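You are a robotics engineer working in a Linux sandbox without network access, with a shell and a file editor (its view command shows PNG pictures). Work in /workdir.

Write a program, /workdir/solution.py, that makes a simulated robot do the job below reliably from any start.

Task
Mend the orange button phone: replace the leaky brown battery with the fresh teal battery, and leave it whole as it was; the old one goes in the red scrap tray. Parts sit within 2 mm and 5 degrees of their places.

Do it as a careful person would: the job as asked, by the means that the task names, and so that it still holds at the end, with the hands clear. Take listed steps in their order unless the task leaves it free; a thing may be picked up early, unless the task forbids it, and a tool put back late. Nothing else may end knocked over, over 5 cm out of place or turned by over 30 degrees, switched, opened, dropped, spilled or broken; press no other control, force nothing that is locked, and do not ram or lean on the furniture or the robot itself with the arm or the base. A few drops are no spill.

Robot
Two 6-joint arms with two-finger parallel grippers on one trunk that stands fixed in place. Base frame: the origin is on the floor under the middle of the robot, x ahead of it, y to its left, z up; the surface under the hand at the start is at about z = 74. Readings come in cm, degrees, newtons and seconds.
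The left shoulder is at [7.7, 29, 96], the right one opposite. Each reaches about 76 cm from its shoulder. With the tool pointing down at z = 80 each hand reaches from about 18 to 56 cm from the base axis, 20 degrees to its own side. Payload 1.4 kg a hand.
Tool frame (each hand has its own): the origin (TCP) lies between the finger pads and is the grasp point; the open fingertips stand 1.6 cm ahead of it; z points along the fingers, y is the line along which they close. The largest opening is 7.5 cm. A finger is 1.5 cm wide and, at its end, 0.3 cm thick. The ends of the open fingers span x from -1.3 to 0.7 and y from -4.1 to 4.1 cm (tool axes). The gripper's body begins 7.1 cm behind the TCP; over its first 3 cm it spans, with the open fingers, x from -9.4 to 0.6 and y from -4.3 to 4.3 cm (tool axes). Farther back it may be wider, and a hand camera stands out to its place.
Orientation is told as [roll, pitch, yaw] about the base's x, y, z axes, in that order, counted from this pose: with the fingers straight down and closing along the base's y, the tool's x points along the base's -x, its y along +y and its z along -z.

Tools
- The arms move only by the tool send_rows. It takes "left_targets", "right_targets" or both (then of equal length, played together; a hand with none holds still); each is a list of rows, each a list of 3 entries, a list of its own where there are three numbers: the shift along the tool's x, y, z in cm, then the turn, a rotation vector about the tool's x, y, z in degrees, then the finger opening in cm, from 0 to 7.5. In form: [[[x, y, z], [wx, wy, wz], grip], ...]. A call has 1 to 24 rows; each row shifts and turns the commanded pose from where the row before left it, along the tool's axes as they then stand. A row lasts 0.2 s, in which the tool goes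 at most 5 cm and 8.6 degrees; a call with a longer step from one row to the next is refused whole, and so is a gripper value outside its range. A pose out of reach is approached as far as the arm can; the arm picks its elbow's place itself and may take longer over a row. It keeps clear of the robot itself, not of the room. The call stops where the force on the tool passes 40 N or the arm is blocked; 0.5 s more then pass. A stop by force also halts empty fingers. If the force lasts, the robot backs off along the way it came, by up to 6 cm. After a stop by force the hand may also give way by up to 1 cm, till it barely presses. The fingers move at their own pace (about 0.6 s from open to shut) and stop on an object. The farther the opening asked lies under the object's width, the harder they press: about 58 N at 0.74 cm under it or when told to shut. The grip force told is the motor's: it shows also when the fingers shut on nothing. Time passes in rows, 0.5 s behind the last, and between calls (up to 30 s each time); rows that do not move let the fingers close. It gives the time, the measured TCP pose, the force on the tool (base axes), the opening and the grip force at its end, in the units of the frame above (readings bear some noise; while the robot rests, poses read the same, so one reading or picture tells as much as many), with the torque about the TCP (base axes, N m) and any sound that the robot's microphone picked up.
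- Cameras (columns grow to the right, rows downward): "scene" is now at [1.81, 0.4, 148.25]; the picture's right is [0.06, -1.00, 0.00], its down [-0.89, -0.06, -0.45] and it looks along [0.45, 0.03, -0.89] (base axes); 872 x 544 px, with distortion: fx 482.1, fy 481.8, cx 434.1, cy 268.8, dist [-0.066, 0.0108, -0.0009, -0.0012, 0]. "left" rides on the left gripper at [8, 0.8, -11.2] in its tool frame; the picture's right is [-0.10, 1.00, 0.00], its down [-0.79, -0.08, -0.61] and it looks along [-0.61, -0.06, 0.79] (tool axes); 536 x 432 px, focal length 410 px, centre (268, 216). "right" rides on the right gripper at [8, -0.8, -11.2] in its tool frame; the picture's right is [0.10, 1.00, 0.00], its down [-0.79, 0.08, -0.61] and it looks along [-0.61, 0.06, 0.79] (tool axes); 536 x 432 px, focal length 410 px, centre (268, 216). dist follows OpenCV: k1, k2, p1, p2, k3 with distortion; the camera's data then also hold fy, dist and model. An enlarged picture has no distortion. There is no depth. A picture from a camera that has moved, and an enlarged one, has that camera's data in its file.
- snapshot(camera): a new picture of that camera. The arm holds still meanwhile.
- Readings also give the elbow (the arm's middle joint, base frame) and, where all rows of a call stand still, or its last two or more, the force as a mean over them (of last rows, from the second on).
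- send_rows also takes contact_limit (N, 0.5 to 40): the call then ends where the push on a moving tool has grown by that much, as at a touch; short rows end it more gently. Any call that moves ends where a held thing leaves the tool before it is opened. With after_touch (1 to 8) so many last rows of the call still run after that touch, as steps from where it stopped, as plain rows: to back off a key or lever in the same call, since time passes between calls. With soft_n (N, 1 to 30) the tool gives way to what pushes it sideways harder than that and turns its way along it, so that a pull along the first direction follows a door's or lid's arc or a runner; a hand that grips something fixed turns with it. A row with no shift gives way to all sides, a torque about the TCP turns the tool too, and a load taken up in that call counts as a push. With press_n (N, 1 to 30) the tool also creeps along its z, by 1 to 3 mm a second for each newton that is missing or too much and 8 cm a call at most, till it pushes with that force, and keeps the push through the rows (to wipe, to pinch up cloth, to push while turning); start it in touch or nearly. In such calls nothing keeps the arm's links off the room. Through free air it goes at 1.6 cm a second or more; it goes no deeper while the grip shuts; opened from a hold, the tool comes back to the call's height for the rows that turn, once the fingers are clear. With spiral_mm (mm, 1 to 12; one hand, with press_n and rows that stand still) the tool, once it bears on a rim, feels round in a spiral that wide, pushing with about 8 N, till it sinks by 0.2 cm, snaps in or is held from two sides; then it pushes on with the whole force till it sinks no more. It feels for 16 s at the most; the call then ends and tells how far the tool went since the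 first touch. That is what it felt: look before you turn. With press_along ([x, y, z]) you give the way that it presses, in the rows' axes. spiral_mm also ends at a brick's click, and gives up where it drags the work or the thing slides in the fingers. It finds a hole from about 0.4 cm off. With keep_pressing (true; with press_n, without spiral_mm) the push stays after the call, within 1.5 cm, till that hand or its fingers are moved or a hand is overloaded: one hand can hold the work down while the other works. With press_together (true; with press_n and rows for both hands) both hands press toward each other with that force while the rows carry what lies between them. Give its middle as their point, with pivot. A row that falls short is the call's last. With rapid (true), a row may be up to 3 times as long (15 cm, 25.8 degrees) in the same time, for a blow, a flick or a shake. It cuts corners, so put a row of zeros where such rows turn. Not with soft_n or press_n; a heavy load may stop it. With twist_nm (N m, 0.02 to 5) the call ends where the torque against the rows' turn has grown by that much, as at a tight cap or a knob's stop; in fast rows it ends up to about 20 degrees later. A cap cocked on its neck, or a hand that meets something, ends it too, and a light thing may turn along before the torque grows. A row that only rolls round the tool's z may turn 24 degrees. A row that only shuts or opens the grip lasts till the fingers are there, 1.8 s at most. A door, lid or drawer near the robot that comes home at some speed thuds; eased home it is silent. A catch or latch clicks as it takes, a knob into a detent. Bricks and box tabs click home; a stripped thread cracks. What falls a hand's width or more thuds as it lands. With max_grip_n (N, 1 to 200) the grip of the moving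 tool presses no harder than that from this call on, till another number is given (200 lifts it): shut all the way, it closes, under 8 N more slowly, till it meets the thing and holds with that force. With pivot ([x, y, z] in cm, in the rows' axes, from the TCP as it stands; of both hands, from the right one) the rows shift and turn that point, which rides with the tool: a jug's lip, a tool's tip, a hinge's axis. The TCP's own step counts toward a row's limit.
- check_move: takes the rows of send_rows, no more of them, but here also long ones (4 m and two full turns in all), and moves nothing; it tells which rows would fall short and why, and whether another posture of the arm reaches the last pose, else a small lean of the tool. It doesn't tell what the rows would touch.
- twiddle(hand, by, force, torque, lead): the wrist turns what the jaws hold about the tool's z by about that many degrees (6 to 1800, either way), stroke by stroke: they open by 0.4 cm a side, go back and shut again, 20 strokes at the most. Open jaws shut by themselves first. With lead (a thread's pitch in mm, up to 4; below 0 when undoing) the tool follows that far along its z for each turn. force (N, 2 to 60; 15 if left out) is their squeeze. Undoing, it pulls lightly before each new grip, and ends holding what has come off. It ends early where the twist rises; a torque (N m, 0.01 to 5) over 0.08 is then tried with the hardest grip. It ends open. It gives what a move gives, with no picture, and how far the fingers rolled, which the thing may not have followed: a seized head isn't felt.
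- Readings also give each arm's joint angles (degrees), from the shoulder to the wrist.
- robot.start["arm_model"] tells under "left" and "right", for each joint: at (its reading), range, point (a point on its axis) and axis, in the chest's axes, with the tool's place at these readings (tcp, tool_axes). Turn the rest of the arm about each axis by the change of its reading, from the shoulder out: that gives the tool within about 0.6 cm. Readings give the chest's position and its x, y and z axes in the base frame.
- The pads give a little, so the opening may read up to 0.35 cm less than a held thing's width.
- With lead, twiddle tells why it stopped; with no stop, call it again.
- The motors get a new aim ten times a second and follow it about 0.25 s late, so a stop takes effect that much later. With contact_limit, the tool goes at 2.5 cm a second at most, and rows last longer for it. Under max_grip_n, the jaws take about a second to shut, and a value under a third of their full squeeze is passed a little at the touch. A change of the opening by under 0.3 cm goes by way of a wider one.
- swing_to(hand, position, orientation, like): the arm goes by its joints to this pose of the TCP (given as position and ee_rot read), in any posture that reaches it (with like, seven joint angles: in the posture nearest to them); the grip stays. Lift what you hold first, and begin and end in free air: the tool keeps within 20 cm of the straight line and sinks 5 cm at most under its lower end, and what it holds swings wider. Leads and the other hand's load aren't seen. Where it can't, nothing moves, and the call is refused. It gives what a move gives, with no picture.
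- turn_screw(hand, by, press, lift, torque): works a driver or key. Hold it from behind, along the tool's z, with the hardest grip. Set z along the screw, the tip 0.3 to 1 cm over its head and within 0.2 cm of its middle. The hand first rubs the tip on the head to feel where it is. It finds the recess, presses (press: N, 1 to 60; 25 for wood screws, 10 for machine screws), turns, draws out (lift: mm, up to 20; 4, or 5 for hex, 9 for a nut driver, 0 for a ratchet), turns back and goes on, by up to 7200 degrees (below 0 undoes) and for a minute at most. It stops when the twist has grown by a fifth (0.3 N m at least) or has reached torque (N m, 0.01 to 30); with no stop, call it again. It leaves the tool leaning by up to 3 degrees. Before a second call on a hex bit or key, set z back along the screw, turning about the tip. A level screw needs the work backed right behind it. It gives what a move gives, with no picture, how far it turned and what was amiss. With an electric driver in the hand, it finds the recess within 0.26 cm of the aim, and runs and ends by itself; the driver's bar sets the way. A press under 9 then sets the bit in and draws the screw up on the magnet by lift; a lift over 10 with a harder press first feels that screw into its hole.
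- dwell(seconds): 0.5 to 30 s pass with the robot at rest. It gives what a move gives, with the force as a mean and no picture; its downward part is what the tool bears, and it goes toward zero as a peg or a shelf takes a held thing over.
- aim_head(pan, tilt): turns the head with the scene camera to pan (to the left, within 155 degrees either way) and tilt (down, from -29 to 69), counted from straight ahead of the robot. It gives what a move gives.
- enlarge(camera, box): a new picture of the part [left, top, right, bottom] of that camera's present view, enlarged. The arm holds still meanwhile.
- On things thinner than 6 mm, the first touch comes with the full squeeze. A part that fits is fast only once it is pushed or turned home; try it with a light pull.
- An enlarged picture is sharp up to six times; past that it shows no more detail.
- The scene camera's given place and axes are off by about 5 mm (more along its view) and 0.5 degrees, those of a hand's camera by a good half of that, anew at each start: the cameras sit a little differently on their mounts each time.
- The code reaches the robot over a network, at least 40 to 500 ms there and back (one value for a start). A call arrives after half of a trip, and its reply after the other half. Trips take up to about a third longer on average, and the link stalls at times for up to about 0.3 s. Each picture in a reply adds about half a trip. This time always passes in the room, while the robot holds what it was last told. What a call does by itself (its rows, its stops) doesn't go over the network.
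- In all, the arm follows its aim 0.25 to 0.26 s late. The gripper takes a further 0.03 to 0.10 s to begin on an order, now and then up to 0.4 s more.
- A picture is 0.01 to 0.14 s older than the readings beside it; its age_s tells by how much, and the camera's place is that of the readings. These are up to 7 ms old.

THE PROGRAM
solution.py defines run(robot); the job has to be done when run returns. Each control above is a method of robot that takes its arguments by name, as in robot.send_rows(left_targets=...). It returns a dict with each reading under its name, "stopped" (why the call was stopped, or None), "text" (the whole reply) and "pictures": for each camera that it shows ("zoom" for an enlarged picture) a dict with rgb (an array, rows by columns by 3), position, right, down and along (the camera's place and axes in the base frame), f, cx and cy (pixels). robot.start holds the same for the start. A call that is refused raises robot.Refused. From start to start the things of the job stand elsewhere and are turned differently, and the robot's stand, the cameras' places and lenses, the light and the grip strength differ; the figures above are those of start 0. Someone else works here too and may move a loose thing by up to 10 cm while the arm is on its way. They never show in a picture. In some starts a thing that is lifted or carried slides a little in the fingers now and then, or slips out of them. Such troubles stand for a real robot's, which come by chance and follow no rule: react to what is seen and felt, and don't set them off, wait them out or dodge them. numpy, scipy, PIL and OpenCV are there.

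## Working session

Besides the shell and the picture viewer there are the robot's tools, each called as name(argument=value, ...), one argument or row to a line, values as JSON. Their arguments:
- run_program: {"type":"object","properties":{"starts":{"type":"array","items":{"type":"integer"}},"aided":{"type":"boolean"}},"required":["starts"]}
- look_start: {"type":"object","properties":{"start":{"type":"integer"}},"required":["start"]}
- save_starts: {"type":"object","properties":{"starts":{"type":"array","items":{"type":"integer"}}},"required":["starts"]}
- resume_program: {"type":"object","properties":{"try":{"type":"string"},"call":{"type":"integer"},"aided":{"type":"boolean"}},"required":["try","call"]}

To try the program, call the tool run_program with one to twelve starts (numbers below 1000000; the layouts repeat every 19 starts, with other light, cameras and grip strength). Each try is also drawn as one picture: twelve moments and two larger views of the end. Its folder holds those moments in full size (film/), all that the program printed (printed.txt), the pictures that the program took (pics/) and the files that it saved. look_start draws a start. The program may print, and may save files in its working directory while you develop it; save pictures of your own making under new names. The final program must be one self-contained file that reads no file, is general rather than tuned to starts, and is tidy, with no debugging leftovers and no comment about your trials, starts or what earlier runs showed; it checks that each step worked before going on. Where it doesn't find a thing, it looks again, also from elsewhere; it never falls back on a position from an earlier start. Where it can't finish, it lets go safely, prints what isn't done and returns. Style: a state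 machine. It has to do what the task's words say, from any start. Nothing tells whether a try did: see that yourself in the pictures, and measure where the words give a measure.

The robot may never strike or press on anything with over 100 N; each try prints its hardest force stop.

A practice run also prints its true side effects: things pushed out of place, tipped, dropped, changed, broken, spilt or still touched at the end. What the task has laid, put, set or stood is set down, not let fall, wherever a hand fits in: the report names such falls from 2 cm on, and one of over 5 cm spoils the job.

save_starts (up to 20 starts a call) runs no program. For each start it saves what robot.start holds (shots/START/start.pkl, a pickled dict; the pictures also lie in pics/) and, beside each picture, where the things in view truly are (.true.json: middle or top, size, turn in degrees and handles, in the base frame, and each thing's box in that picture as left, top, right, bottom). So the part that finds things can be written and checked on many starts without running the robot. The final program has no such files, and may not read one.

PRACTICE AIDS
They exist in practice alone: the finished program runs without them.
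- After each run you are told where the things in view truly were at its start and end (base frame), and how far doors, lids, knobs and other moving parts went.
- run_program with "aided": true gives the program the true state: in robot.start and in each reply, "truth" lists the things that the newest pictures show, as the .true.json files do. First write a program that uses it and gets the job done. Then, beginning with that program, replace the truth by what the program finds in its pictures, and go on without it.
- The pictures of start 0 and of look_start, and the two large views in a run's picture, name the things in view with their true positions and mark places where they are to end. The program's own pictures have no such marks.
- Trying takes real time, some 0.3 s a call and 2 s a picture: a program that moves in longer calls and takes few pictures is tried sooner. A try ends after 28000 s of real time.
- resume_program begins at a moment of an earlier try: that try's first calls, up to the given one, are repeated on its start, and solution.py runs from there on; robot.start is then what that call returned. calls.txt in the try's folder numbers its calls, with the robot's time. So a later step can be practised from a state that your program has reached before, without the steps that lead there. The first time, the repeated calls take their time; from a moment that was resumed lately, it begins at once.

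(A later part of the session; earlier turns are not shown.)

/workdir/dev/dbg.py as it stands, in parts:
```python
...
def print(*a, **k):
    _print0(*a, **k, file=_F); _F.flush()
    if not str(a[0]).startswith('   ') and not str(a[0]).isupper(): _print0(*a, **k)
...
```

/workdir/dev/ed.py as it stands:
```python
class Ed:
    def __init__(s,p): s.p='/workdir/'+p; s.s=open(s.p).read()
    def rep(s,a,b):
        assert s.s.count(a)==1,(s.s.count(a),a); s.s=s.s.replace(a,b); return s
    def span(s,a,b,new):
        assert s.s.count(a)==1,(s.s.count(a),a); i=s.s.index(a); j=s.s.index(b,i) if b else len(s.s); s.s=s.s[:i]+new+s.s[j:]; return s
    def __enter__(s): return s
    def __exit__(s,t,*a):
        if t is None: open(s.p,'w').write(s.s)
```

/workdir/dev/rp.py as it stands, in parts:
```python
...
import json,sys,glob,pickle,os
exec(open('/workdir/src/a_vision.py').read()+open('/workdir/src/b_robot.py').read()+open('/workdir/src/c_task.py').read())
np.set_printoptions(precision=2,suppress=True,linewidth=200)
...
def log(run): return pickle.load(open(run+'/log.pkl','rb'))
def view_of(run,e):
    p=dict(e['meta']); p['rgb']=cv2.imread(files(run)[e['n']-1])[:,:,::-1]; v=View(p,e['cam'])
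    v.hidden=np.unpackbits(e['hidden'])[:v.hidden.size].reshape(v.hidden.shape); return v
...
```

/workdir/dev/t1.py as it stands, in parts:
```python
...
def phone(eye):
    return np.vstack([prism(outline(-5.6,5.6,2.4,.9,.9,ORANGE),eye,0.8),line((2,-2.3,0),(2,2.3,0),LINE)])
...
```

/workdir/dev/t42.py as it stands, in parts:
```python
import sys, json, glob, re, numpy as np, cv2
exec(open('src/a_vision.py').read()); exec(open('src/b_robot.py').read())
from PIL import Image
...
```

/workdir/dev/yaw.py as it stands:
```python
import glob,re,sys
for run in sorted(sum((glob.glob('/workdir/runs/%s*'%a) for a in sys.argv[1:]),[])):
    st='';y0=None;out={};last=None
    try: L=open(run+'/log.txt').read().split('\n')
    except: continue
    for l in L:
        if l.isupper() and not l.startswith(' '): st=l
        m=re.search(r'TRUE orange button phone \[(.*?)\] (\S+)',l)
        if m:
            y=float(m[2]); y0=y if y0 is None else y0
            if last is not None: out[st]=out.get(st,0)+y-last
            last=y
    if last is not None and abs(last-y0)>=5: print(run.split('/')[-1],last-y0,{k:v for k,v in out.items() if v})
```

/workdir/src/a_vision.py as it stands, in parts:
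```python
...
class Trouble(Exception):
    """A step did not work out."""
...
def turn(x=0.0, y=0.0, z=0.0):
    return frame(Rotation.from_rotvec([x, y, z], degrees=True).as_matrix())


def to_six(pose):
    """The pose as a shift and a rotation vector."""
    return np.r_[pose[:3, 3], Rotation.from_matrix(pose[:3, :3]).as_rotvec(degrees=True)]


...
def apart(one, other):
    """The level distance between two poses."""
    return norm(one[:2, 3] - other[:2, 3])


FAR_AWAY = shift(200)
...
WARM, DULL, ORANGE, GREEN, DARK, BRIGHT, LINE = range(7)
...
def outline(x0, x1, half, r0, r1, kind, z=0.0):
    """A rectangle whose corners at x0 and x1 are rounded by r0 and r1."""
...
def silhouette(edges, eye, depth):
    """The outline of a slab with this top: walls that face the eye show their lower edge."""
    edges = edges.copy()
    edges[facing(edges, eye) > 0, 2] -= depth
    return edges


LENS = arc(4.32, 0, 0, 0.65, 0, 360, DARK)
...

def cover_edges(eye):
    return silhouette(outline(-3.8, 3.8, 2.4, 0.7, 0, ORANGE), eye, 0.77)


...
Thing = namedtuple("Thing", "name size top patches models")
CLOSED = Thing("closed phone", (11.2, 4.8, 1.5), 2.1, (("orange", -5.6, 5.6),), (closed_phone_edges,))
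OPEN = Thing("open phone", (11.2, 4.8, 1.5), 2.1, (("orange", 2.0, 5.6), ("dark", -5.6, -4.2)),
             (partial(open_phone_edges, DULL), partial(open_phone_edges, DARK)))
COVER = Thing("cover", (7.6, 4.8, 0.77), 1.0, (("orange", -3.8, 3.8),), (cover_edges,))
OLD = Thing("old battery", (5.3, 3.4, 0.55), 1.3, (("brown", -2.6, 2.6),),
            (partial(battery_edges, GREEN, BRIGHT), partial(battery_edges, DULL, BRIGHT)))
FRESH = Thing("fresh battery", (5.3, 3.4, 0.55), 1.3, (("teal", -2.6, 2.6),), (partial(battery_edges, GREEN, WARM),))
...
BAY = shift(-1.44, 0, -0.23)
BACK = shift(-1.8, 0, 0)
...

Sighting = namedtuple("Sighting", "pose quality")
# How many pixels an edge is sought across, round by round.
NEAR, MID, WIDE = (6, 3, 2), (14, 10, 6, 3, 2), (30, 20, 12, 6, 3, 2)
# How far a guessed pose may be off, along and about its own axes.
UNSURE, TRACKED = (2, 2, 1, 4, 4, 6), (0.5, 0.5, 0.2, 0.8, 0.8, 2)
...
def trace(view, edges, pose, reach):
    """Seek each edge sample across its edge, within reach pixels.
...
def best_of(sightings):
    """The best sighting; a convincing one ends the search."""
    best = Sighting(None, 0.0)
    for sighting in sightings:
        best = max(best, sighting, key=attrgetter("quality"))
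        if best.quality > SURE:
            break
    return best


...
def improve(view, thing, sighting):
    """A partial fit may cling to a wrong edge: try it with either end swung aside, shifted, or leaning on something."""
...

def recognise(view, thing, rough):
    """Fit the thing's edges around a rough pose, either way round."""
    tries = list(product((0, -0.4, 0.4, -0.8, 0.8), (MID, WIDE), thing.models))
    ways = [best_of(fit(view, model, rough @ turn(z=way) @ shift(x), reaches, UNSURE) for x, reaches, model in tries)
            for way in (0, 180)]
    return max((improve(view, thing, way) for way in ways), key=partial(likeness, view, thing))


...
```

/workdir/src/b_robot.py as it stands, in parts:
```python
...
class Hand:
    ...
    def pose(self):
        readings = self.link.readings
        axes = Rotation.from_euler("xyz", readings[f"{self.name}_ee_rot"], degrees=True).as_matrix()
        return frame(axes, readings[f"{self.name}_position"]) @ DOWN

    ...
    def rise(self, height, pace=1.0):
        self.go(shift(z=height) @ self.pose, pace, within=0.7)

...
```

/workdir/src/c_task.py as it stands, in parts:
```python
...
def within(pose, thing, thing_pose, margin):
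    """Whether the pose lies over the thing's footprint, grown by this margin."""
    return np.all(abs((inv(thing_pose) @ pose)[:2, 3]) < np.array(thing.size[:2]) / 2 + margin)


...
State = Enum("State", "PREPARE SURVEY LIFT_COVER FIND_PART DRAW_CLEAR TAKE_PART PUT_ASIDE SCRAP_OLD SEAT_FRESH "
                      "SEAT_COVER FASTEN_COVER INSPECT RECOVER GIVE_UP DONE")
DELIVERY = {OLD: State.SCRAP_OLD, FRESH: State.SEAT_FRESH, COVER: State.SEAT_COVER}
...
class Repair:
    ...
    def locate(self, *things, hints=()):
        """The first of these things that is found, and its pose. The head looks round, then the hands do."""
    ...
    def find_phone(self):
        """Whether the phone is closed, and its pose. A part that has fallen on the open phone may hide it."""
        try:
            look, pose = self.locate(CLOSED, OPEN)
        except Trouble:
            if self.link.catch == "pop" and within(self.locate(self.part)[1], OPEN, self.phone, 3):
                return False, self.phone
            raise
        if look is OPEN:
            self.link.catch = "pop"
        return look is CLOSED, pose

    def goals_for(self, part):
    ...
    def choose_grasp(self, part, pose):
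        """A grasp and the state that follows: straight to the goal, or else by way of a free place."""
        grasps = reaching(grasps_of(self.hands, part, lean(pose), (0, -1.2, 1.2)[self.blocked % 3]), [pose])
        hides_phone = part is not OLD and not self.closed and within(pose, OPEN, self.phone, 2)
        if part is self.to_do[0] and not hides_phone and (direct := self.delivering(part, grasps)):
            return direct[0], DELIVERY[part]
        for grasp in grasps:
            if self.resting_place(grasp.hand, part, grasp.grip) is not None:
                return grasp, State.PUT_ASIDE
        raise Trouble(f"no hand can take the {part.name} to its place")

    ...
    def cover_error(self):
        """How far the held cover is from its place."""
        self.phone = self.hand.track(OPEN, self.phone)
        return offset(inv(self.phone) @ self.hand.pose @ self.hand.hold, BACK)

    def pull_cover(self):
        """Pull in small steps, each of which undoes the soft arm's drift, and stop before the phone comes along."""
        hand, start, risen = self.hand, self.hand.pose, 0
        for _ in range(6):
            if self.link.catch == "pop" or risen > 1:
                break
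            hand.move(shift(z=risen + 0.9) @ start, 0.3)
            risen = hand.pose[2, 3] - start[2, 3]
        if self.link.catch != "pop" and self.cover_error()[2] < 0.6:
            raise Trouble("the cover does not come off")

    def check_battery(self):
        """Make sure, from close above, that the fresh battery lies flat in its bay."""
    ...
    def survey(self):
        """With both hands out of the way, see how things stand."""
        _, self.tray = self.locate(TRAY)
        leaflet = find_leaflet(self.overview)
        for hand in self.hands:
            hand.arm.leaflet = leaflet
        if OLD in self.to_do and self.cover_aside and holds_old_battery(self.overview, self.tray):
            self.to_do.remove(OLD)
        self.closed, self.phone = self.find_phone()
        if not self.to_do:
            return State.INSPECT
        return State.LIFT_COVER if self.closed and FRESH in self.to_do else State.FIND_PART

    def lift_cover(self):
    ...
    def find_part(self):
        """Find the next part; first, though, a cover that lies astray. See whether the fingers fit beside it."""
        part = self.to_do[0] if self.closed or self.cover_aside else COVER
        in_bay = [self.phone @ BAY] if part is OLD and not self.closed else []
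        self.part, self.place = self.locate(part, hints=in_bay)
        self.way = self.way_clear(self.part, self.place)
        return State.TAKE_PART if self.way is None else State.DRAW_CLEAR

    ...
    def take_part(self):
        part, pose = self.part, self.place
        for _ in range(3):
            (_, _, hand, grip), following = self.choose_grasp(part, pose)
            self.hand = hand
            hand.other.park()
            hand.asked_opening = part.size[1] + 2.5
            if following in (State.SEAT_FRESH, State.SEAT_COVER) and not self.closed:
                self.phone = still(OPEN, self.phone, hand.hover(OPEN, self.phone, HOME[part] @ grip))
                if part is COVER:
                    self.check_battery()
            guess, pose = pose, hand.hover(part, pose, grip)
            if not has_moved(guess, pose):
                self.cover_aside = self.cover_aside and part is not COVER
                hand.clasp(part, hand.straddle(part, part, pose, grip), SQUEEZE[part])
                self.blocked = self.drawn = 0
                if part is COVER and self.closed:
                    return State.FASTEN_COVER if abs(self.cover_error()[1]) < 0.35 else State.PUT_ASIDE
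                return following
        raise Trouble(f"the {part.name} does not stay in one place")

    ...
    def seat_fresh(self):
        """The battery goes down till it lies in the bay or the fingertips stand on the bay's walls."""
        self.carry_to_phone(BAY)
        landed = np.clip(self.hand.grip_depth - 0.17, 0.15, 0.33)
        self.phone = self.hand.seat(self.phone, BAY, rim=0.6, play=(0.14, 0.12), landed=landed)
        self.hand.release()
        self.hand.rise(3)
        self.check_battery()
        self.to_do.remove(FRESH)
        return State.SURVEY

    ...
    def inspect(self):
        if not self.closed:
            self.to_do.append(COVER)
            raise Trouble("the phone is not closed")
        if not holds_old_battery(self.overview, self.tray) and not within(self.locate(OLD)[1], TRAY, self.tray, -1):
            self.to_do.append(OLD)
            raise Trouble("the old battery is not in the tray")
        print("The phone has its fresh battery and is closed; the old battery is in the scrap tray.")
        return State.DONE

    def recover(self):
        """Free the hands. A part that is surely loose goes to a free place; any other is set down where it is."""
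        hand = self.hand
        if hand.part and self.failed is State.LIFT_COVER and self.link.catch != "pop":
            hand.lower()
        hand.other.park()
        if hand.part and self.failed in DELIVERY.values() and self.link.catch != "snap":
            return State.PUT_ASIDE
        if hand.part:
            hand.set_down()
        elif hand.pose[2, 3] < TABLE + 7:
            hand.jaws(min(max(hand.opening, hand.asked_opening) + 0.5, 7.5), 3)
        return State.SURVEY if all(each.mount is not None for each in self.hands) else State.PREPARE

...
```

```bash
cd /workdir; python3 dev/sum.py 053 | cut -c1-330; grep -c "LEAN True" runs/053*/log.txt | tr '\n' ' '; python3 dev/yaw.py 053; tail -30 runs/053_start194/log.txt | sed -E 's/by \[[^]]*\] //; s/  +/ /g' | cut -c1-190
```

```text
053_start186 L15: LIFT5(pop) aside take5 SCRAP take4 FRESH4 take3 COVER[!the cover left the fingers] REC take2 FAST2[!the phone slides along with the cover] REC take4 aside take2 COVER[!the cover left the fingers] REC take3 aside take3 COVER3[!the cover left the fingers] REC take2 FAST2{REACH}{REACH}[!the right hand does not see
053_start187 L16: LIFT7(pop) aside take4 SCRAP take2 FRESH5 take4 COVER[!the cover left the fingers] REC take4 aside take5 COVER[!the cover left the fingers] REC take4 aside take8 COVER4 FAST2(snap) I | F15 ph1.3
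053_start188 L17: LIFT4(pop) aside take12 SCRAP[!the old battery left the fingers] REC DRAW1 take3 SCRAP take2 FRESH5 take2 COVER[!the cover left the fingers] REC take2 aside take2 COVER[!the cover left the fingers] REC take3 aside take2 COVER5 FAST4(snap) I | F12 ph0.8
053_start189 L18: LIFT7(pop) aside take3 SCRAP take4 FRESH[!the fresh battery left the fingers] REC take4[!something is in the fingers' way at the fresh bat] REC take2 aside take2 FRESH7 take2 COVER[!the cover left the fingers] REC take2 FAST2(snap) I | F13 ph1.5
053_start190 L0: LIFT6(pop) aside take4 SCRAP take4 FRESH6 take4 COVER[!the cover left the fingers] REC take4 aside take4 COVER[!the cover left the fingers] REC take3 aside take3 COVER5 FAST4(snap) I | F13 ph0.9
053_start191 L1: LIFT5(pop) aside take5 SCRAP take2 FRESH7 take4 COVER[!the cover left the fingers] REC take3 aside take2 COVER[!the cover left the fingers] REC take5 aside take4 COVER5 FAST3(snap) I | F13 ph0.7
053_start192 L2: LIFT5(pop) aside take3 SCRAP take2 FRESH4 take3 COVER[!the cover left the fingers] REC take2 aside take5 COVER[!the cover left the fingers] REC take3 aside take5 COVER4 FAST2(snap) I | F15 ph0.9
053_start193 L3: LIFT3(pop) aside take3 SCRAP take5 FRESH4 take2 COVER[!the cover left the fingers] REC DRAW2 take4 aside take4 COVER[!the cover left the fingers] REC take5 aside take3 COVER4 FAST1(snap) I | F11 ph1.7
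053_start194 L4: LIFT7(pop) aside take6 SCRAP take2 FRESH4 take1 | F15 ph0.3
053_start195 L5: LIFT4(pop) aside take3 SCRAP take2 FRESH3 take3 COVER[!the cover left the fingers] REC take5 aside take4 COVER[!the cover left the fingers] REC take6 aside take6 COVER4 FAST4(snap) I | F12 ph0.7
053_start196 L6: LIFT4(pop) aside take13 SCRAP take6 FRESH4 take4 COVER[!the cover left the fingers] REC take3 aside take4 COVER[!the cover left the fingers] REC take2 aside take5 COVER4 FAST2(snap) I | F12 ph0.9
053_start197 L7: LIFT5(pop) aside take2 SCRAP take2 FRESH9 take2 COVER[!the cover left the fingers] REC take2 aside take3 COVER[!the cover left the fingers] REC take5 aside[!the cover left the fingers] REC take2 COVER5 FAST3(snap) I | F12 ph0.2
runs/053_start186/log.txt:0 runs/053_start187/log.txt:0 runs/053_start188/log.txt:1 runs/053_start189/log.txt:0 runs/053_start190/log.txt:0 runs/053_start191/log.txt:0 runs/053_start192/log.txt:1 runs/053_start193/log.txt:0 runs/053_start194/log.txt:0 runs/053_start195/log.txt:1 runs/053_start196/log.txt:1 runs/053_start197/log.txt:1 053_start186 -74.0 {'LIFT_COVER': -2.0, 'TAKE_PART': 1.0, 'FASTEN_COVER': -70.0, 'RECOVER': -2.0, 'GIVE_UP': -1.0}
053_start195 5.0 {'LIFT_COVER': 5.0}
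 #58 leaflet [ 60.93 -12.2 74. 0.65 30. -2.44]
 #59 spot closed phone [(0.67, array([ 43.75, 7. , -45. ])), (0.65, array([ 65.75, -24. , -10. ])), (0.58, array([ 67.25, -2.75, -35. ]))]
 #60 recognise closed phone q0.50 [ 44.32 7.42 75.25 0.08 3.02 133.8 ] find<locate<find_phone
 #60 spot closed phone [(0.68, array([ 43.75, 7.25, -45. ])), (0.3, array([ 47.25, 3.75, -45. ]))]
 #60 recognise closed phone q0.50 [ 44.32 7.42 75.24 0.07 3.02 133.8 ] search<best_of<find
 #59 spot open phone [(0.79, array([ 38. , -6.25, -45. ]))]
 #61 recognise open phone q0.99 [ 38.68 -6.22 75.53 0.05 0.02 -45.98] find<locate<find_phone
FIND_PART
 #62 spot cover [(0.99, array([ 45.5, 6. , -45. ])), (0.71, array([ 65.25, -24. , -5. ])), (0.67, array([ 66.75, -2. , -30. ]))]
 #63 recognise cover q0.98 [ 46.2 6.13 74.28 0.21 0.23 -45.57] find<locate<find_part
TAKE_PART
 L t210 move<go<hover n18 -> [37.37, -4.86, 82.42] [-0.1, -12.7, -45.5] F [-4.9, 4.1, -0.9] w 7.31 
 #64 follow open phone q0.15 [ 38.82 -6.64 76.54 -0.47 0.25 -47.59] seek<hover<take_part
 #64 spot open phone [(0.51, array([ 37.64, -7.67, -50. ])), (0.36, array([ 42.64, -8.92, -135. ])), (0.32, array([ 31.14, -0.42, 130. ])), (0.32, array([ 46.39, -1.17, 110. ]))]
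 #64 recognise open phone q0.96 [ 37.59 -7.89 76.36 -1.1 -0.77 -48.68] search<best_of<seek
 ERR [-0.8 -1.72 0.26 -1.27 -0.27 -2.7 ] has_moved<still<take_part
 #65 follow open phone q0.95 [ 37.59 -7.87 76.35 -1.12 -0.8 -48.65] track<check_battery<take_part
 #65 follow fresh battery q0.99 [ 36.66 -6.79 76.01 -1.16 -1.07 -48.54] check_battery<take_part<step
 ERR [ 0. 0.02 -0.08 0.08 -0.26 0.11] check_battery<take_part<step
 L t215 move<go<hover n6 -> [46.09, 5.72, 81.3] [0.4, -11.6, -46.3] F [0.2, -0.5, -0.1] w 7.31 
 #66 follow cover q0.98 [ 45.47 4.62 74.87 -0.86 -1.11 -48.08] seek<hover<take_part
 ERR [-0.3 -1.45 -0.13 -1.19 -0.67 -2.51] has_moved<take_part<step
 L t218 move<nudge<align n9 -> [45.67, 4.53, 76.94] [-0.8, -13.0, -47.8] F [0.6, 0.7, 0.3] w 5.83 
 TRUE orange battery cover [55.0, 3.9, 74.4] -43.0 0 [74.0, 74.7]
 #67 follow cover q0.00 None track<align<straddle
 #67 follow cover q0.00 None seek<track<align
 #67 spot cover [(0.35, array([ 54.47, 3.37, -45. ])), (0.25, array([45.47, -4.88, 85. ]))]
 #67 recognise cover q1.00 [ 55.08 2.8 75.03 -0.84 -1.19 -45.66] search<best_of<seek
 #67 no colour cover
pictures 67
```

```bash
cd /workdir && grep -n -E "^[A-Z_]+$|trouble|TRUE orange button|FALL" runs/053_start186/log.txt | sed -E 's/  +/ /g; s/ 0 \[74.6, 76.1\]//; s/TRUE orange button phone//' | tr '\n' '|' | cut -c1-5000
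```

```text
1:  [40.7, -4.9, 75.3] -14.0|7:PREPARE|12:SURVEY|17:LIFT_COVER|46:  [40.8, -4.8, 75.3] -15.0|56:  [40.8, -4.6, 75.3] -14.0|64:  [40.9, -4.6, 75.3] -14.0|67:  [40.8, -4.6, 75.3] -14.0|71:  [40.7, -4.8, 75.3] -16.0|75:PUT_ASIDE|109:SURVEY|121:FIND_PART|124:TAKE_PART|150:  [40.7, -4.7, 75.3] -16.0|153:SCRAP_OLD|155:  [40.6, -4.7, 75.3] -16.0|189:SURVEY|199:FIND_PART|202:TAKE_PART|229:SEAT_FRESH|262:  [40.5, -4.7, 75.3] -16.0|274:SURVEY|285:FIND_PART|288:TAKE_PART|314:SEAT_COVER|321: FALL cover|324: trouble: the cover left the fingers|325:RECOVER|327:SURVEY|365:FIND_PART|368:TAKE_PART|389:FASTEN_COVER|394:  [41.0, -4.8, 75.3] -15.0|402:  [41.7, -5.0, 75.3] -15.0|408: trouble: the phone slides along with the cover|409:RECOVER|422:SURVEY|483:FIND_PART|486:TAKE_PART|510:PUT_ASIDE|512:  [41.8, -5.0, 75.3] -15.0|547:SURVEY|557:FIND_PART|562:TAKE_PART|586:SEAT_COVER|594: FALL cover|597: trouble: the cover left the fingers|598:RECOVER|600:SURVEY|609:FIND_PART|612:TAKE_PART|636:PUT_ASIDE|668:SURVEY|678:FIND_PART|681:TAKE_PART|707:SEAT_COVER|735: trouble: the cover left the fingers|736:RECOVER|738:SURVEY|747:FIND_PART|752:TAKE_PART|776:FASTEN_COVER|781:  [42.0, -3.6, 75.5] -86.0 2 [74.6, 76.4]|784:  [41.9, -3.6, 75.5] -86.0 2 [74.6, 76.4]|789: trouble: the right hand does not see the open phone|790:RECOVER|792:  [41.9, -3.6, 75.4] -86.0 1 [74.6, 76.3]|794:  [41.9, -3.6, 75.3] -86.0|801:  [41.8, -3.7, 75.3] -88.0|805:SURVEY|811:FIND_PART|814:TAKE_PART|834: trouble: the right hand does not see the open phone|835:RECOVER|845:SURVEY|851:FIND_PART|854:TAKE_PART|872:  [41.9, -3.7, 75.3] -88.0|880: trouble: the right hand does not see the open phone|881:RECOVER|886:  [41.9, -3.6, 75.3] -88.0|889:SURVEY|895:FIND_PART|898:TAKE_PART|940: trouble: the right hand does not see the open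 phone|941:RECOVER|950:SURVEY|956:FIND_PART|961:TAKE_PART|985: trouble: the right hand does not see the open phone|986:RECOVER|991:  [42.1, -3.5, 75.4] -88.0 0 [74.7, 76.2]|994:  [42.1, -3.4, 75.3] -88.0|998:SURVEY|1004:FIND_PART|1007:TAKE_PART|1033:  [42.3, -3.5, 75.3] -89.0|1041: trouble: the right hand does not see the open phone|1042:RECOVER|1047:  [42.3, -3.5, 75.4] -89.0|1050:  [42.3, -3.5, 75.3] -89.0|1052:SURVEY|1058:FIND_PART|1061:TAKE_PART|1075:  [42.2, -3.5, 75.3] -88.0|1083: trouble: the right hand does not see the open phone|1084:RECOVER|1086:  [42.2, -3.6, 75.3] -88.0|1089:  [42.3, -3.5, 75.4] -88.0 0 [74.7, 76.1]|1092:  [42.3, -3.5, 75.3] -88.0|1095:SURVEY|1101:FIND_PART|1104:TAKE_PART|1136:  [42.4, -3.5, 75.3] -88.0|1144: trouble: the right hand does not see the open phone|1145:RECOVER|1150:  [42.4, -3.4, 75.3] -88.0|1155:SURVEY|1161:FIND_PART|1164:TAKE_PART|1178:  [42.3, -3.5, 75.3] -87.0|1186: trouble: the right hand does not see the open phone|1187:GIVE_UP|1191:  [42.3, -3.5, 75.3] -88.0|1194:  [42.4, -3.4, 75.3] -88.0|
```

```bash
cd /workdir && sed -n 707,812p runs/053_start186/log.txt | grep -v has_moved | sed -E 's/  +/ /g' | cut -c1-200
```

```text
SEAT_COVER
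 L t569 move<go<carry n7 by [-1.5 -0.12 -3.5 0.08 -0.3 -0.03] -> [43.62, 7.35, 78.89] [-1.4, -21.3, -14.3] F [0.0, -0.4, -1.4] w 4.71 
 TRUE orange battery cover [43.4, 6.6, 77.8] -15.0 0 [77.4, 78.2]
 #159 follow cover q1.00 [ 43.61 7.33 77.68 -0.84 3.73 -14.98] look<carry<carry
 L t572 move<go<carry n8 by [ 2.22 -11.35 -0.3 -1.16 1.09 0.18] -> [38.82, -3.09, 79.05] [-0.4, -20.6, -14.5] F [-3.4, 3.9, 0.7] w 4.71 
 TRUE orange battery cover [38.6, -4.0, 77.7] -15.0 3 [77.1, 78.3]
 #160 follow cover q0.81 [ 38.7 -3.05 77.62 -0.2 1.22 -14.8 ] look<carry<carry
 #161 follow cover q0.81 [ 38.72 -3.06 77.6 -0.23 0.97 -14.79] look<track<carry_to_phone
 #161 follow open phone q1.00 [ 41.74 -4.04 75.39 0.13 4.4 -14.66] track<carry_to_phone<seat_cover
 #162 follow cover q0.81 [ 38.72 -3.06 77.6 -0.26 0.96 -14.8 ] look<track<seat
 #162 follow open phone q1.00 [ 41.76 -4.04 75.38 0.13 4.34 -14.67] track<seat<seat_cover
 ERR [-1.29 0.17 1.98 0.06 -3.4 -0.13] seat<seat_cover<step
 L t574 move<nudge<seat n5 by [-0.96 -0.06 1.38 0.17 3.54 -0.05] -> [39.92, -3.58, 78.05] [-0.4, -17.0, -14.2] F [-1.9, 0.9, 0.9] w 4.71 
 TRUE orange battery cover [39.5, -4.6, 76.6] -15.0 1 [76.2, 77.0]
 #163 follow cover q0.78 [ 39.71 -3.52 76.64 0.14 4.7 -14.43] look<track<seat
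 #163 follow open phone q1.00 [ 41.98 -3.89 75.57 -0.09 4.28 -14.37] track<seat<seat_cover
 ERR [-0.31 -0.22 0.9 0.18 0.45 -0.05] seat<seat_cover<step
 L t576 move<nudge<seat n4 by [-0.71 0.04 -0.4 0.54 -1.12 -0.21] -> [40.4, -3.61, 78.3] [-0.6, -17.5, -14.1] F [-0.8, 1.2, 0.0] w 4.71 
 TRUE orange battery cover [39.9, -4.6, 76.8] -15.0 0 [76.5, 77.2]
 TRUE orange battery cover [39.9, -4.6, 76.9] -15.0 0 [76.5, 77.2]
 #164 follow cover q0.84 [ 40.2 -3.55 76.89 -0.09 4.05 -14.35] look<track<seat
 #164 follow open phone q1.00 [ 41.97 -3.92 75.59 -0.11 4.21 -14.37] track<seat<seat_cover
 ERR [ 0.16 -0.09 1.16 0.04 -0.15 0.03] seat<seat_cover<step
 L t578 move<nudge<seat n4 by [ 0.66 0.24 0.75 -0.36 0.82 0.12] -> [40.31, -3.55, 77.87] [-0.9, -17.5, -14.1] F [1.6, -1.9, -0.1] w 2.77 stopped in row 4 (left hand): the held thing left the tool; 
 TRUE orange battery cover [40.0, -4.5, 75.8] -15.0 0 [75.4, 76.2]
 trouble: the cover left the fingers
RECOVER
 L t579 jaws<recover<step n3 by [0. 0. 0. 0. 0. 0.] -> [40.31, -3.53, 77.85] [-0.8, -17.4, -14.1] F [0.0, -0.2, 0.1] w 3.31 
SURVEY
 L t581 move<go<rise n6 by [-1.78 -0.21 -4.9 0.3 -0.54 -0.09] -> [40.38, -3.65, 82.62] [-0.9, -17.8, -14.1] F [1.8, -1.2, -0.4] w 3.31 
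 L t584 move<go<park n13 by [ 12.24 37.18 -17.98 -6.16 17.05 -34.21] -> [23.98, 34.01, 96.95] [-0.1, 0.1, 20.3] F [1.4, -0.8, -0.6] w 3.31 
 #165 spot scrap tray [(0.75, array([29.5, 18.5, 25. ]))]
 #165 leaflet [ 56.83 -22.8 74. -0.52 30. 1.95]
 #166 spot closed phone [(0.88, array([ 42. , -5.25, -15. ])), (0.74, array([ 62.25, -34.25, -15. ])), (0.65, array([ 62.75, -12.5 , -30. ])), (0.5, array([ 67. , -35.75, -15. ]))]
 #167 recognise closed phone q0.89 [ 42.21 -5.33 76.15 0.07 0.13 -15.26] find<locate<find_phone
 #167 spot closed phone [(0.94, array([ 42. , -5.25, -15. ])), (0.36, array([ 46.75, -6.5 , -15. ])), (0.35, array([ 37.25, -4. , -15. ]))]
 #167 recognise closed phone q0.89 [ 42.21 -5.33 76.15 0.07 0.13 -15.26] search<best_of<find
FIND_PART
 #168 spot cover [(0.75, array([ 44.25, -5.75, -15. ])), (0.7, array([ 61.5 , -34.25, -10. ])), (0.63, array([ 62. , -11.75, -30. ])), (0.61, array([ 66.25, -35.75, -15. ]))]
 #169 recognise cover q0.81 [ 44.02 -5.8 76.04 0.28 0.45 164.56] find<locate<find_part
 #169 spot cover [(0.79, array([ 41., -5., -15.])), (0.63, array([ 45.75, -6.25, -15. ]))]
 #169 recognise cover q0.81 [ 40.83 -4.95 76.25 -0.68 -2.65 -15.16] search<best_of<find
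TAKE_PART
 R t602 move<go<hover n16 by [ -9.7 33.24 16.73 -0.18 -11.33 -4.64] -> [44.81, -5.97, 81.28] [0.0, -11.6, -15.6] F [-3.2, -1.4, -0.2] w 7.32 
 #170 follow cover q1.00 [ 43.34 -5.11 76.29 1.55 -1.19 170.65] seek<hover<take_part
 R t604 move<nudge<align n7 by [ 1.98 0.51 2.34 -2.12 0.93 -6.25] -> [43.69, -5.16, 78.85] [0.7, -10.9, -9.5] F [0.6, 0.6, 0.3] w 5.84 
 #171 follow cover q0.81 [ 43.39 -4.92 76.3 1.52 -1.38 170.82] track<align<straddle
 ERR [-0.13 0.15 0.24 0.15 -0.01 -0.19] align<straddle<take_part
 R t606 move<nudge<align n4 by [ 0.36 0.12 1.29 -0.13 -0.01 0.15] -> [43.55, -5.04, 77.39] [0.6, -10.8, -9.2] F [-0.2, 0.3, 1.0] w 5.84 
 #172 follow cover q0.81 [ 43.44 -4.94 76.23 1.73 -1.54 170.9 ] track<align<straddle
 ERR [ 0.06 0.06 -0.06 0.34 0.04 -0. ] align<straddle<take_part
 R t607 relax<straddle<take_part n1 by [-0.23 -0.02 -0.22 -0.08 -0.33 0.01] -> [43.6, -5.08, 77.29] [0.8, -10.8, -9.4] F [0.5, 0.0, 0.2] w 5.84 
 R t609 jaws<clasp<take_part n6 by [0. 0. 0. 0. 0. 0.] -> [43.56, -5.03, 77.29] [0.8, -10.8, -9.3] F [-0.3, -0.1, 1.0] w 4.76 
 #173 follow cover q0.73 [ 43.46 -5. 76.29 1.46 -1.51 170.87] look<clasp<take_part
 #174 follow cover q0.73 [ 43.45 -5. 76.29 1.38 -1.51 170.86] look<track<cover_error
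 #174 follow open phone q0.44 [ 42.5 -4.86 76.16 -0.14 -0. -14.63] track<cover_error<take_part
 #174 follow open phone q0.82 [40.77 -4.6 77.46 -0.72 0.46 -9.44] seek<track<cover_error
 #174 spot open phone [(0.3, array([ 41.74, -5.58, 155. ])), (0.26, array([ 48.24, -6.58, -175. ]))]
 #174 recognise open phone q0.62 [ 42.56 -4.72 76.24 -2.94 0.96 -13.38] search<best_of<seek
 #174 no colour open phone
 #174 recognise open phone q0.39 [ 47.42 -5.64 76.86 0.96 -0.59 -173.77] search<best_of<seek
 #174 no colour open phone
 ERR [ 4.73 0.05 -1.26 -2.99 2.25 -179.75] cover_error<take_part<step
FASTEN_COVER
 #175 follow cover q0.73 [ 43.44 -5. 76.3 1.33 -1.49 170.84] look<track<cover_error
 #175 follow open phone q0.84 [40.52 -4.56 77.51 -0.56 -0.91 -9.35] track<cover_error<fasten_cover
 ERR [ 4.74 0.05 -1.26 -3.01 2.21 -179.77] cover_error<fasten_cover<step
 R t620 move<nudge<fasten_cover n24 by [ 0.42 -3.11 -1.29 31.01 -1.27 163.17] -> [41.37, -4.78, 77.49] [0.2, -10.3, -81.0] F [0.9, 0.1, 0.0] w 4.76 ['right hand out of reach, approached as far as the 
 TRUE orange button phone [42.0, -3.6, 75.5] -86.0 2 [74.6, 76.4]
 TRUE orange battery cover [41.8, -1.8, 75.9] -86.0 2 [75.4, 76.4]
 R t621 move<nudge<fasten_cover n4 by [-0.39 -0.08 -0.03 2.58 -0.11 13.6 ] -> [41.4, -4.81, 77.49] [0.2, -10.3, -81.0] F [1.6, 0.4, -0.1] w 4.76 ['right hand out of reach, approached as far as the arm
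 TRUE orange button phone [41.9, -3.6, 75.5] -86.0 2 [74.6, 76.4]
 #176 follow cover q0.73 [41.38 -4.7 76.48 1.21 -1.38 98.93] look<track<cover_error
 #176 follow open phone q0.11 [40.87 -4.33 77.53 -0.51 -0.93 -9.39] track<cover_error<fasten_cover
 #176 follow open phone q0.15 [41.18 -3.53 77.4 0.29 -0.32 -8.87] seek<track<cover_error
 #176 spot open phone []
 trouble: the right hand does not see the open phone
RECOVER
 R t624 move<lower<set_down n3 by [ 0.09 -0.17 0.92 0.52 -0.24 -0.1 ] -> [41.39, -4.86, 77.4] [0.0, -10.2, -81.1] F [-0.8, -1.8, 1.5] w 4.76 
 TRUE orange button phone [41.9, -3.6, 75.4] -86.0 1 [74.6, 76.3]
 R t625 move<lower<set_down n2 by [ 0.09 -0. 0.49 0. -0. 0. ] -> [41.46, -4.89, 77.21] [0.1, -10.2, -81.2] F [0.2, -1.0, 3.9] w 4.76 
 TRUE orange button phone [41.9, -3.6, 75.3] -86.0 0 [74.6, 76.1]
 TRUE orange battery cover [41.8, -1.8, 75.8] -86.0 0 [75.4, 76.2]
 R t626 move<lower<set_down n2 by [ 0.09 -0. 0.49 -0. -0. -0. ] -> [41.47, -4.87, 77.19] [0.1, -10.1, -81.2] F [0.1, -0.4, 5.0] w 4.76 
 TRUE orange battery cover [41.8, -1.8, 75.8] -87.0 0 [75.4, 76.2]
 R t627 move<lower<set_down n2 by [ 0.09 -0. 0.49 -0. -0. -0. ] -> [41.43, -4.84, 77.15] [0.1, -10.1, -81.2] F [-1.1, -0.8, 7.6] w 4.76 
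 R t628 move<lower<set_down n3 by [-0.09 0.24 -1.11 -0.55 0.26 0.1 ] -> [41.46, -4.81, 77.22] [0.1, -10.1, -81.1] F [1.1, 0.0, 4.3] w 4.76 
 R t630 jaws<release<set_down n4 by [0. 0. 0. 0. 0. 0.] -> [41.49, -4.8, 76.76] [0.1, -10.1, -81.2] F [0.1, -0.7, 0.7] w 5.73 
 TRUE orange button phone [41.8, -3.7, 75.3] -88.0 0 [74.6, 76.1]
 TRUE orange battery cover [41.7, -1.9, 75.8] -87.0 0 [75.4, 76.2]
 R t631 move<go<rise n5 by [-0.88 0.01 -4.92 0. -0. -0. ] -> [41.25, -5.01, 80.99] [-0.4, -10.3, -81.1] F [-0.2, -0.6, -0.8] w 5.73 
 R t632 move<go<rise n1 by [ 0.03 0.28 -0.79 -0.48 0.2 0.36] -> [41.64, -4.77, 81.94] [0.2, -10.1, -81.2] F [3.3, 1.9, 0.4] w 5.73 
SURVEY
 R t635 move<go<park n11 by [-13.74 -30.42 -12.73 -5.13 9.25 -61.06] -> [22.52, -33.39, 96.51] [0.2, -0.4, -22.8] F [-0.3, 0.4, -1.9] w 5.73 
 #177 spot scrap tray [(0.75, array([29.75, 18.75, 25. ]))]
 #177 leaflet [ 56.83 -22.8 74. -0.52 30. 1.95]
 #178 spot closed phone [(0.93, array([ 42., -4., -90.])), (0.74, array([ 62.25, -34.25, -15. ])), (0.65, array([ 62.75, -12.5 , -30. ])), (0.5, array([ 67. , -35.75, -15. ]))]
 #179 recognise closed phone q0.95 [ 42.11 -4.02 76.32 1.25 0.94 -87.65] find<locate<find_phone
FIND_PART
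 #180 spot cover [(0.8, array([ 42.5 , -2.25, -85. ])), (0.69, array([ 61.5 , -34.25, -10. ])), (0.63, array([ 62. , -11.75, -30. ])), (0.6, array([ 66.25, -35.75, -15. ]))]
```

```bash
cd /workdir && sed -n 365,421p runs/053_start186/log.txt | grep -v has_moved | sed -E 's/by \[[^]]*\] //; s/  +/ /g' | cut -c1-170; ls runs/053_start194/pics | tail -3
```

```text
FIND_PART
 #83 spot cover [(0.86, array([ 38.75, -4.5 , -15. ])), (0.69, array([ 61.5 , -34.25, -10. ])), (0.63, array([ 62. , -11.75, -30. ])), (0.61, array([ 66.25, -35.75, -15. 
 #84 recognise cover q0.97 [ 38.31 -4.26 75.89 -0.38 -1.85 -19.24] find<locate<find_part
TAKE_PART
 R t280 move<go<hover n15 -> [38.78, -4.5, 81.21] [0.3, 0.3, -19.4] F [-3.3, -2.7, -0.2] w 7.34 
 #85 follow cover q1.00 [ 37.34 -3.52 76.4 1.22 -0.14 -13.09] seek<hover<take_part
 R t283 move<nudge<align n7 -> [37.49, -3.41, 78.83] [1.1, 0.3, -12.9] F [-0.5, 0.2, 0.4] w 5.81 
 #86 follow cover q1.00 [ 37.44 -3.26 76.38 1.52 -0.35 -13.01] track<align<straddle
 ERR [-0.01 -0.07 0.2 -0.45 0.47 0.1 ] align<straddle<take_part
 R t284 move<nudge<align n4 -> [37.43, -3.34, 77.45] [1.5, -0.4, -12.9] F [0.7, 0.2, 0.5] w 5.81 
 #87 follow cover q1.00 [ 37.45 -3.33 76.39 1.76 -0.56 -13. ] track<align<straddle
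 ERR [-0.11 0.02 -0.09 -0.31 -0.04 0.11] align<straddle<take_part
 R t285 relax<straddle<take_part n1 -> [37.49, -3.46, 77.46] [1.5, -0.3, -13.1] F [0.0, 0.7, -0.3] w 5.81 
 R t288 jaws<clasp<take_part n6 -> [37.5, -3.33, 77.5] [1.7, -0.3, -13.0] F [0.1, 0.2, 1.0] w 4.75 
 #88 follow cover q1.00 [ 37.51 -3.31 76.39 1.92 -0.59 -12.78] look<clasp<take_part
 #89 follow cover q1.00 [ 37.52 -3.31 76.39 2.04 -0.6 -12.74] look<track<cover_error
 #89 follow open phone q0.00 None track<cover_error<take_part
 #89 follow open phone q0.19 [ 35.73 -1.57 76.61 -6.18 6.48 170.17] seek<track<cover_error
 #89 spot open phone [(0.4, array([ 39.97, -3.71, -10. ])), (0.3, array([ 47.47, -5.46, 165. ])), (0.27, array([ 45.47, -0.96, -105. ])), (0.26, array([43.72, -8.46, 95. 
 #89 recognise open phone q1.00 [ 40.42 -3.9 76.2 2.03 -0.42 -10.44] search<best_of<seek
 ERR [-1.17 0.06 0.2 0.02 -0.22 -2.3 ] cover_error<take_part<step
FASTEN_COVER
 #90 follow cover q1.00 [ 37.52 -3.31 76.39 2.12 -0.62 -12.73] look<track<cover_error
 #90 follow open phone q1.00 [ 40.43 -3.91 76.2 2.07 -0.45 -10.45] track<cover_error<fasten_cover
 ERR [-1.17 0.06 0.2 0.06 -0.21 -2.28] cover_error<fasten_cover<step
 R t293 move<nudge<fasten_cover n4 -> [38.52, -3.48, 77.47] [1.9, -0.1, -10.9] F [-0.8, 0.9, 1.8] w 4.75 
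 TRUE orange button phone [41.0, -4.8, 75.3] -15.0 0 [74.6, 76.1]
 TRUE fresh teal battery [39.6, -4.4, 75.6] -16.0 0 [75.3, 75.8]
 TRUE orange battery cover [38.7, -3.8, 75.9] -16.0 0 [75.5, 76.3]
 TRUE fresh teal battery [39.6, -4.4, 75.6] -16.0 0 [75.3, 75.9]
 #91 follow cover q0.94 [ 38.53 -3.46 76.37 2.32 -0.36 -10.63] look<track<cover_error
 #91 follow open phone q1.00 [ 41.02 -4.14 76.15 2.03 -0.25 -10.06] track<cover_error<fasten_cover
 ERR [-0.77 0.24 0.21 0.3 -0.09 -0.57] cover_error<fasten_cover<step
 R t294 move<nudge<fasten_cover n4 -> [39.21, -3.76, 77.42] [1.7, -0.1, -10.2] F [-1.7, 0.4, 2.1] w 4.75 
 TRUE orange button phone [41.7, -5.0, 75.3] -15.0 0 [74.6, 76.1]
 TRUE fresh teal battery [40.3, -4.6, 75.6] -15.0 0 [75.3, 75.8]
 TRUE orange battery cover [39.3, -4.1, 75.9] -16.0 0 [75.5, 76.3]
 #92 follow cover q0.94 [39.22 -3.74 76.32 2.11 -0.33 -9.93] look<track<cover_error
 #92 follow open phone q1.00 [41.71 -4.38 76.13 1.92 -0.21 -9.46] track<cover_error<fasten_cover
 ERR [-0.76 0.22 0.18 0.2 -0.11 -0.47] cover_error<fasten_cover<step
 trouble: the phone slides along with the cover
RECOVER
 R t296 move<lower<set_down n2 -> [39.26, -3.75, 77.4] [1.7, 0.0, -10.2] F [-1.4, 0.6, 5.0] w 4.75 
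 TRUE fresh teal battery [40.3, -4.6, 75.6] -15.0 0 [75.3, 75.9]
 R t297 move<lower<set_down n2 -> [39.27, -3.76, 77.36] [1.7, 0.0, -10.2] F [-0.6, -0.1, 6.6] w 4.75 
 TRUE fresh teal battery [40.3, -4.7, 75.6] -15.0 0 [75.3, 75.9]
 TRUE orange battery cover [39.3, -4.1, 75.8] -16.0 0 [75.5, 76.2]
 R t298 move<lower<set_down n3 -> [39.29, -3.76, 77.44] [1.7, -0.1, -10.2] F [-1.8, 0.1, 2.9] w 4.75 
 TRUE orange battery cover [39.4, -4.1, 75.9] -16.0 0 [75.5, 76.3]
 R t300 jaws<release<set_down n4 -> [39.56, -3.67, 77.24] [2.3, -0.7, -10.2] F [0.5, 0.1, 0.0] w 5.84 
 TRUE fresh teal battery [40.3, -4.7, 75.6] -15.0 0 [75.3, 75.8]
 TRUE orange battery cover [39.3, -4.1, 75.7] -16.0 3 [75.2, 76.3]
 R t301 move<go<rise n6 -> [39.31, -3.89, 81.17] [1.4, 0.0, -10.2] F [0.3, 0.1, -1.1] w 5.84 
 R t302 move<go<rise n2 -> [39.72, -3.62, 82.43] [2.4, -0.7, -10.2] F [3.6, 2.2, -0.3] w 5.84 
195_left.png
197_left.json
197_left.png
```

```bash
cd /workdir && python3 - <<'E'
import sys; sys.path.insert(0,'dev')
from ed import Ed
with Ed('src/a_vision.py') as e:
    e.rep('''def cover_edges(eye):
    return silhouette(outline(-3.8, 3.8, 2.4, 0.7, 0, ORANGE), eye, 0.77)
''','''def cover_edges(upper_end, eye):
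    """Against the phone's head, the upper end shows as a mere seam."""
    edges = silhouette(outline(-3.8, 3.8, 2.4, 0.7, 0, ORANGE), eye, 0.77)
    edges[edges[:, 4] > 0.999, 6] = upper_end
    return edges
''')
    e.rep('''COVER = Thing("cover", (7.6, 4.8, 0.77), 1.0, (("orange", -3.8, 3.8),), (cover_edges,))
''','''COVER = Thing("cover", (7.6, 4.8, 0.77), 1.0, (("orange", -3.8, 3.8),),
              (partial(cover_edges, ORANGE), partial(cover_edges, LINE)))
''')
    e.rep('''Sighting = namedtuple("Sighting", "pose quality")
''','''Sighting = namedtuple("Sighting", "pose quality")
UNSEEN = Sighting(FAR_AWAY, 0.0)
''')
    e.rep("best = Sighting(None, 0.0)","best = UNSEEN")
    e.rep('''def recognise(view, thing, rough):
''','''def bears_lens(view, pose):
    """Whether a supposed cover is in truth the upper part of the phone."""
    return any(trace(view, LENS, pose @ turn(z=way) @ BACK, 8)[3].mean() > 0.7 for way in (0, 180))


def recognise(view, thing, rough):
''')
    e.rep('''    return max((improve(view, thing, way) for way in ways), key=partial(likeness, view, thing))
''','''    found = max((improve(view, thing, way) for way in ways), key=partial(likeness, view, thing))
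    return UNSEEN if thing is COVER and bears_lens(view, found.pose) else found
''')
with Ed('src/c_task.py') as e:
    e.rep('''        """Whether the phone is closed, and its pose. A part that has fallen on the open phone may hide it."""''',
          '''        """Whether the phone is closed, and its pose. A fallen part may hide it, or only make it look closed."""''')
    e.rep("        return look is CLOSED, pose\n","        return self.link.catch != \"pop\", pose\n")
    e.rep("part is not OLD and not self.closed and within(pose, OPEN, self.phone, 2)","part is not OLD and within(pose, OPEN, self.phone, 2)")
    e.rep('''        if not self.to_do:
            return State.INSPECT
        return State.LIFT_COVER if self.closed and FRESH in self.to_do else State.FIND_PART
''','''        if self.closed and FRESH in self.to_do:
            return State.LIFT_COVER
        if self.closed and COVER in self.to_do:
            self.to_do.remove(COVER)
        return State.FIND_PART if self.to_do else State.INSPECT
''')
    e.rep('''        part = self.to_do[0] if self.closed or self.cover_aside else COVER
        in_bay = [self.phone @ BAY] if part is OLD and not self.closed else []
        self.part, self.place = self.locate(part, hints=in_bay)
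''','''        if self.closed or self.cover_aside:
            part = self.to_do[0]
            hints = [self.phone @ BAY] if part is OLD and not self.closed else []
        else:
            part, hints = COVER, [self.phone @ BACK]
        self.part, self.place = self.locate(part, hints=hints)
''')
    e.rep("if following in (State.SEAT_FRESH, State.SEAT_COVER) and not self.closed:","if following in (State.SEAT_FRESH, State.SEAT_COVER):")
    e.rep('''                if part is COVER and self.closed:
                    return State.FASTEN_COVER if abs(self.cover_error()[1]) < 0.35 else State.PUT_ASIDE
''','')
    e.rep('''        hand.rise(3)
        self.to_do.remove(COVER)
''','''        hand.rise(3)
''')
    e.rep('''        if not self.closed:
            self.to_do.append(COVER)
            raise Trouble("the phone is not closed")
''','')
    e.rep('''self.failed in DELIVERY.values() and self.link.catch''','''self.failed in (*DELIVERY.values(), State.FASTEN_COVER) and self.link.catch''')
    e.rep('''            self.cover_error()
            if apart(self.phone, start) > 1.2:
                raise Trouble("the phone slides along with the cover")
''','''            error = self.cover_error()
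            if apart(self.phone, start) > 1.2 or norm(error[:2]) > 1.2 or abs(error[5]) > 6:
                raise Trouble("the cover does not slide home")
''')
E
cat dev/t43.py | head -30; grep -n "#16[6-9]\|#17[0-3] " runs/053_start186/log.txt | cut -c1-100
```

```text
exec(open('/workdir/dev/rp.py').read())
ims=[]
for a in sys.argv[1:]:
    r,n=a.split(':'); run='/workdir/runs/'+r
    e=[e for e in log(run) if e['n']==int(n)][-1]; v=view_of(run,e); th=THINGS[e['thing']]
    px=v.project(corners_of(th,e['pose'])); c=(px.min(0)+px.max(0))/2; r=max((px.max(0)-px.min(0)).max()/2+10,30)
    ims.append(cv2.resize(cv2.getRectSubPix(np.ascontiguousarray(v.rgb[:,:,::-1]).astype('u1'),(int(2*r),int(2*r)),tuple(map(float,c))),(500,500),interpolation=cv2.INTER_CUBIC))
    ims.append(overlay(v,th,e['pose']))
sheet(ims,4 if len(ims)>2 else 2)
743:    #166 spot closed phone [(0.88, array([ 42.  ,  -5.25, -15.  ])), (0.74, array([ 62.25, -34.2
744:    #167 recognise closed phone q0.89 [ 42.21  -5.33  76.15   0.07   0.13 -15.26] find<locate<fi
745:    #167 spot closed phone [(0.94, array([ 42.  ,  -5.25, -15.  ])), (0.36, array([ 46.75,  -6.5
746:    #167 recognise closed phone q0.89 [ 42.21  -5.33  76.15   0.07   0.13 -15.26] search<best_of
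748:    #168 spot cover [(0.75, array([ 44.25,  -5.75, -15.  ])), (0.7, array([ 61.5 , -34.25, -10. 
749:    #169 recognise cover q0.81 [ 44.02  -5.8   76.04   0.28   0.45 164.56] find<locate<find_part
750:    #169 spot cover [(0.79, array([ 41.,  -5., -15.])), (0.63, array([ 45.75,  -6.25, -15.  ]))]
751:    #169 recognise cover q0.81 [ 40.83  -4.95  76.25  -0.68  -2.65 -15.16] search<best_of<find
754:    #170 follow cover q1.00 [ 43.34  -5.11  76.29   1.55  -1.19 170.65] seek<hover<take_part
757:    #171 follow cover q0.81 [ 43.39  -4.92  76.3    1.52  -1.38 170.82] track<align<straddle
761:    #172 follow cover q0.81 [ 43.44  -4.94  76.23   1.73  -1.54 170.9 ] track<align<straddle
766:    #173 follow cover q0.73 [ 43.46  -5.    76.29   1.46  -1.51 170.87] look<clasp<take_part
```

```bash
cd /workdir && cat > dev/t74.py <<'E'
exec(open('/workdir/dev/rp.py').read())
run='/workdir/runs/053_start186'
L=log(run)
for e in L:
    if e['n'] in (169,170,171) and e['thing']=='cover':
        v=view_of(run,e); s=recognise(v,COVER,e['guess'])
        print(e['n'],e['kind'],to_six(e['guess']),'->',round(s.quality,2),to_six(s.pose),[trace(v, LENS, e['pose'] @ turn(z=way) @ BACK, 8)[3].mean().round(2) for way in (0,180)])
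ph=[e for e in L if e['n']==167][0]['pose']; e=[e for e in L if e['n']==169][0]; s=recognise(view_of(run,e),COVER,ph@BACK); print('hint',s.quality,to_six(s.pose))
vals=[]
for run in sorted(glob.glob('/workdir/runs/05[013]_*')):
    if not os.path.exists(run+'/log.pkl'): continue
    for e in log(run):
        if e['thing']=='cover' and e['q']>0.8 and (e['kind']=='recognise' or e['doubt']==UNSURE):
            v=view_of(run,e); vals.append((max(trace(v, LENS, e['pose'] @ turn(z=way) @ BACK, 8)[3].mean() for way in (0,180)),run[-12:],e['n']))
vals.sort(reverse=True); print(len(vals),[(round(a,2),b,c) for a,b,c in vals[:14]])
E
python3 dev/t74.py
```

```text
169 recognise [ 44.25  -5.75  75.     0.     0.   -15.  ] -> 0.0 [200.   0.   0.   0.   0.   0.] [np.float64(0.47), np.float64(1.0)]
169 recognise [ 41.  -5.  75.   0.   0. -15.] -> 0.81 [ 40.83  -4.95  76.25  -0.68  -2.65 -15.16] [np.float64(0.0), np.float64(0.38)]
170 follow [ 44.62  -5.89  75.     0.     0.   164.56] -> 0.0 [200.   0.   0.   0.   0.   0.] [np.float64(0.47), np.float64(1.0)]
171 follow [ 43.34  -5.11  76.29   1.55  -1.19 170.65] -> 0.0 [200.   0.   0.   0.   0.   0.] [np.float64(0.47), np.float64(1.0)]
hint 0.0 [200.   0.   0.   0.   0.   0.]
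226 [(np.float64(1.0), '053_start186', 217), (np.float64(1.0), '053_start186', 170), (np.float64(1.0), '053_start186', 169), (np.float64(0.85), '053_start189', 119), (np.float64(0.85), '053_start186', 108), (np.float64(0.85), '053_start186', 106), (np.float64(0.82), '051_start185', 128), (np.float64(0.79), '053_start186', 84), (np.float64(0.79), '053_start186', 62), (np.float64(0.79), '050_start170', 58), (np.float64(0.76), '053_start197', 93), (np.float64(0.76), '053_start197', 80), (np.float64(0.76), '051_start185', 128), (np.float64(0.76), '051_start185', 113)]
```

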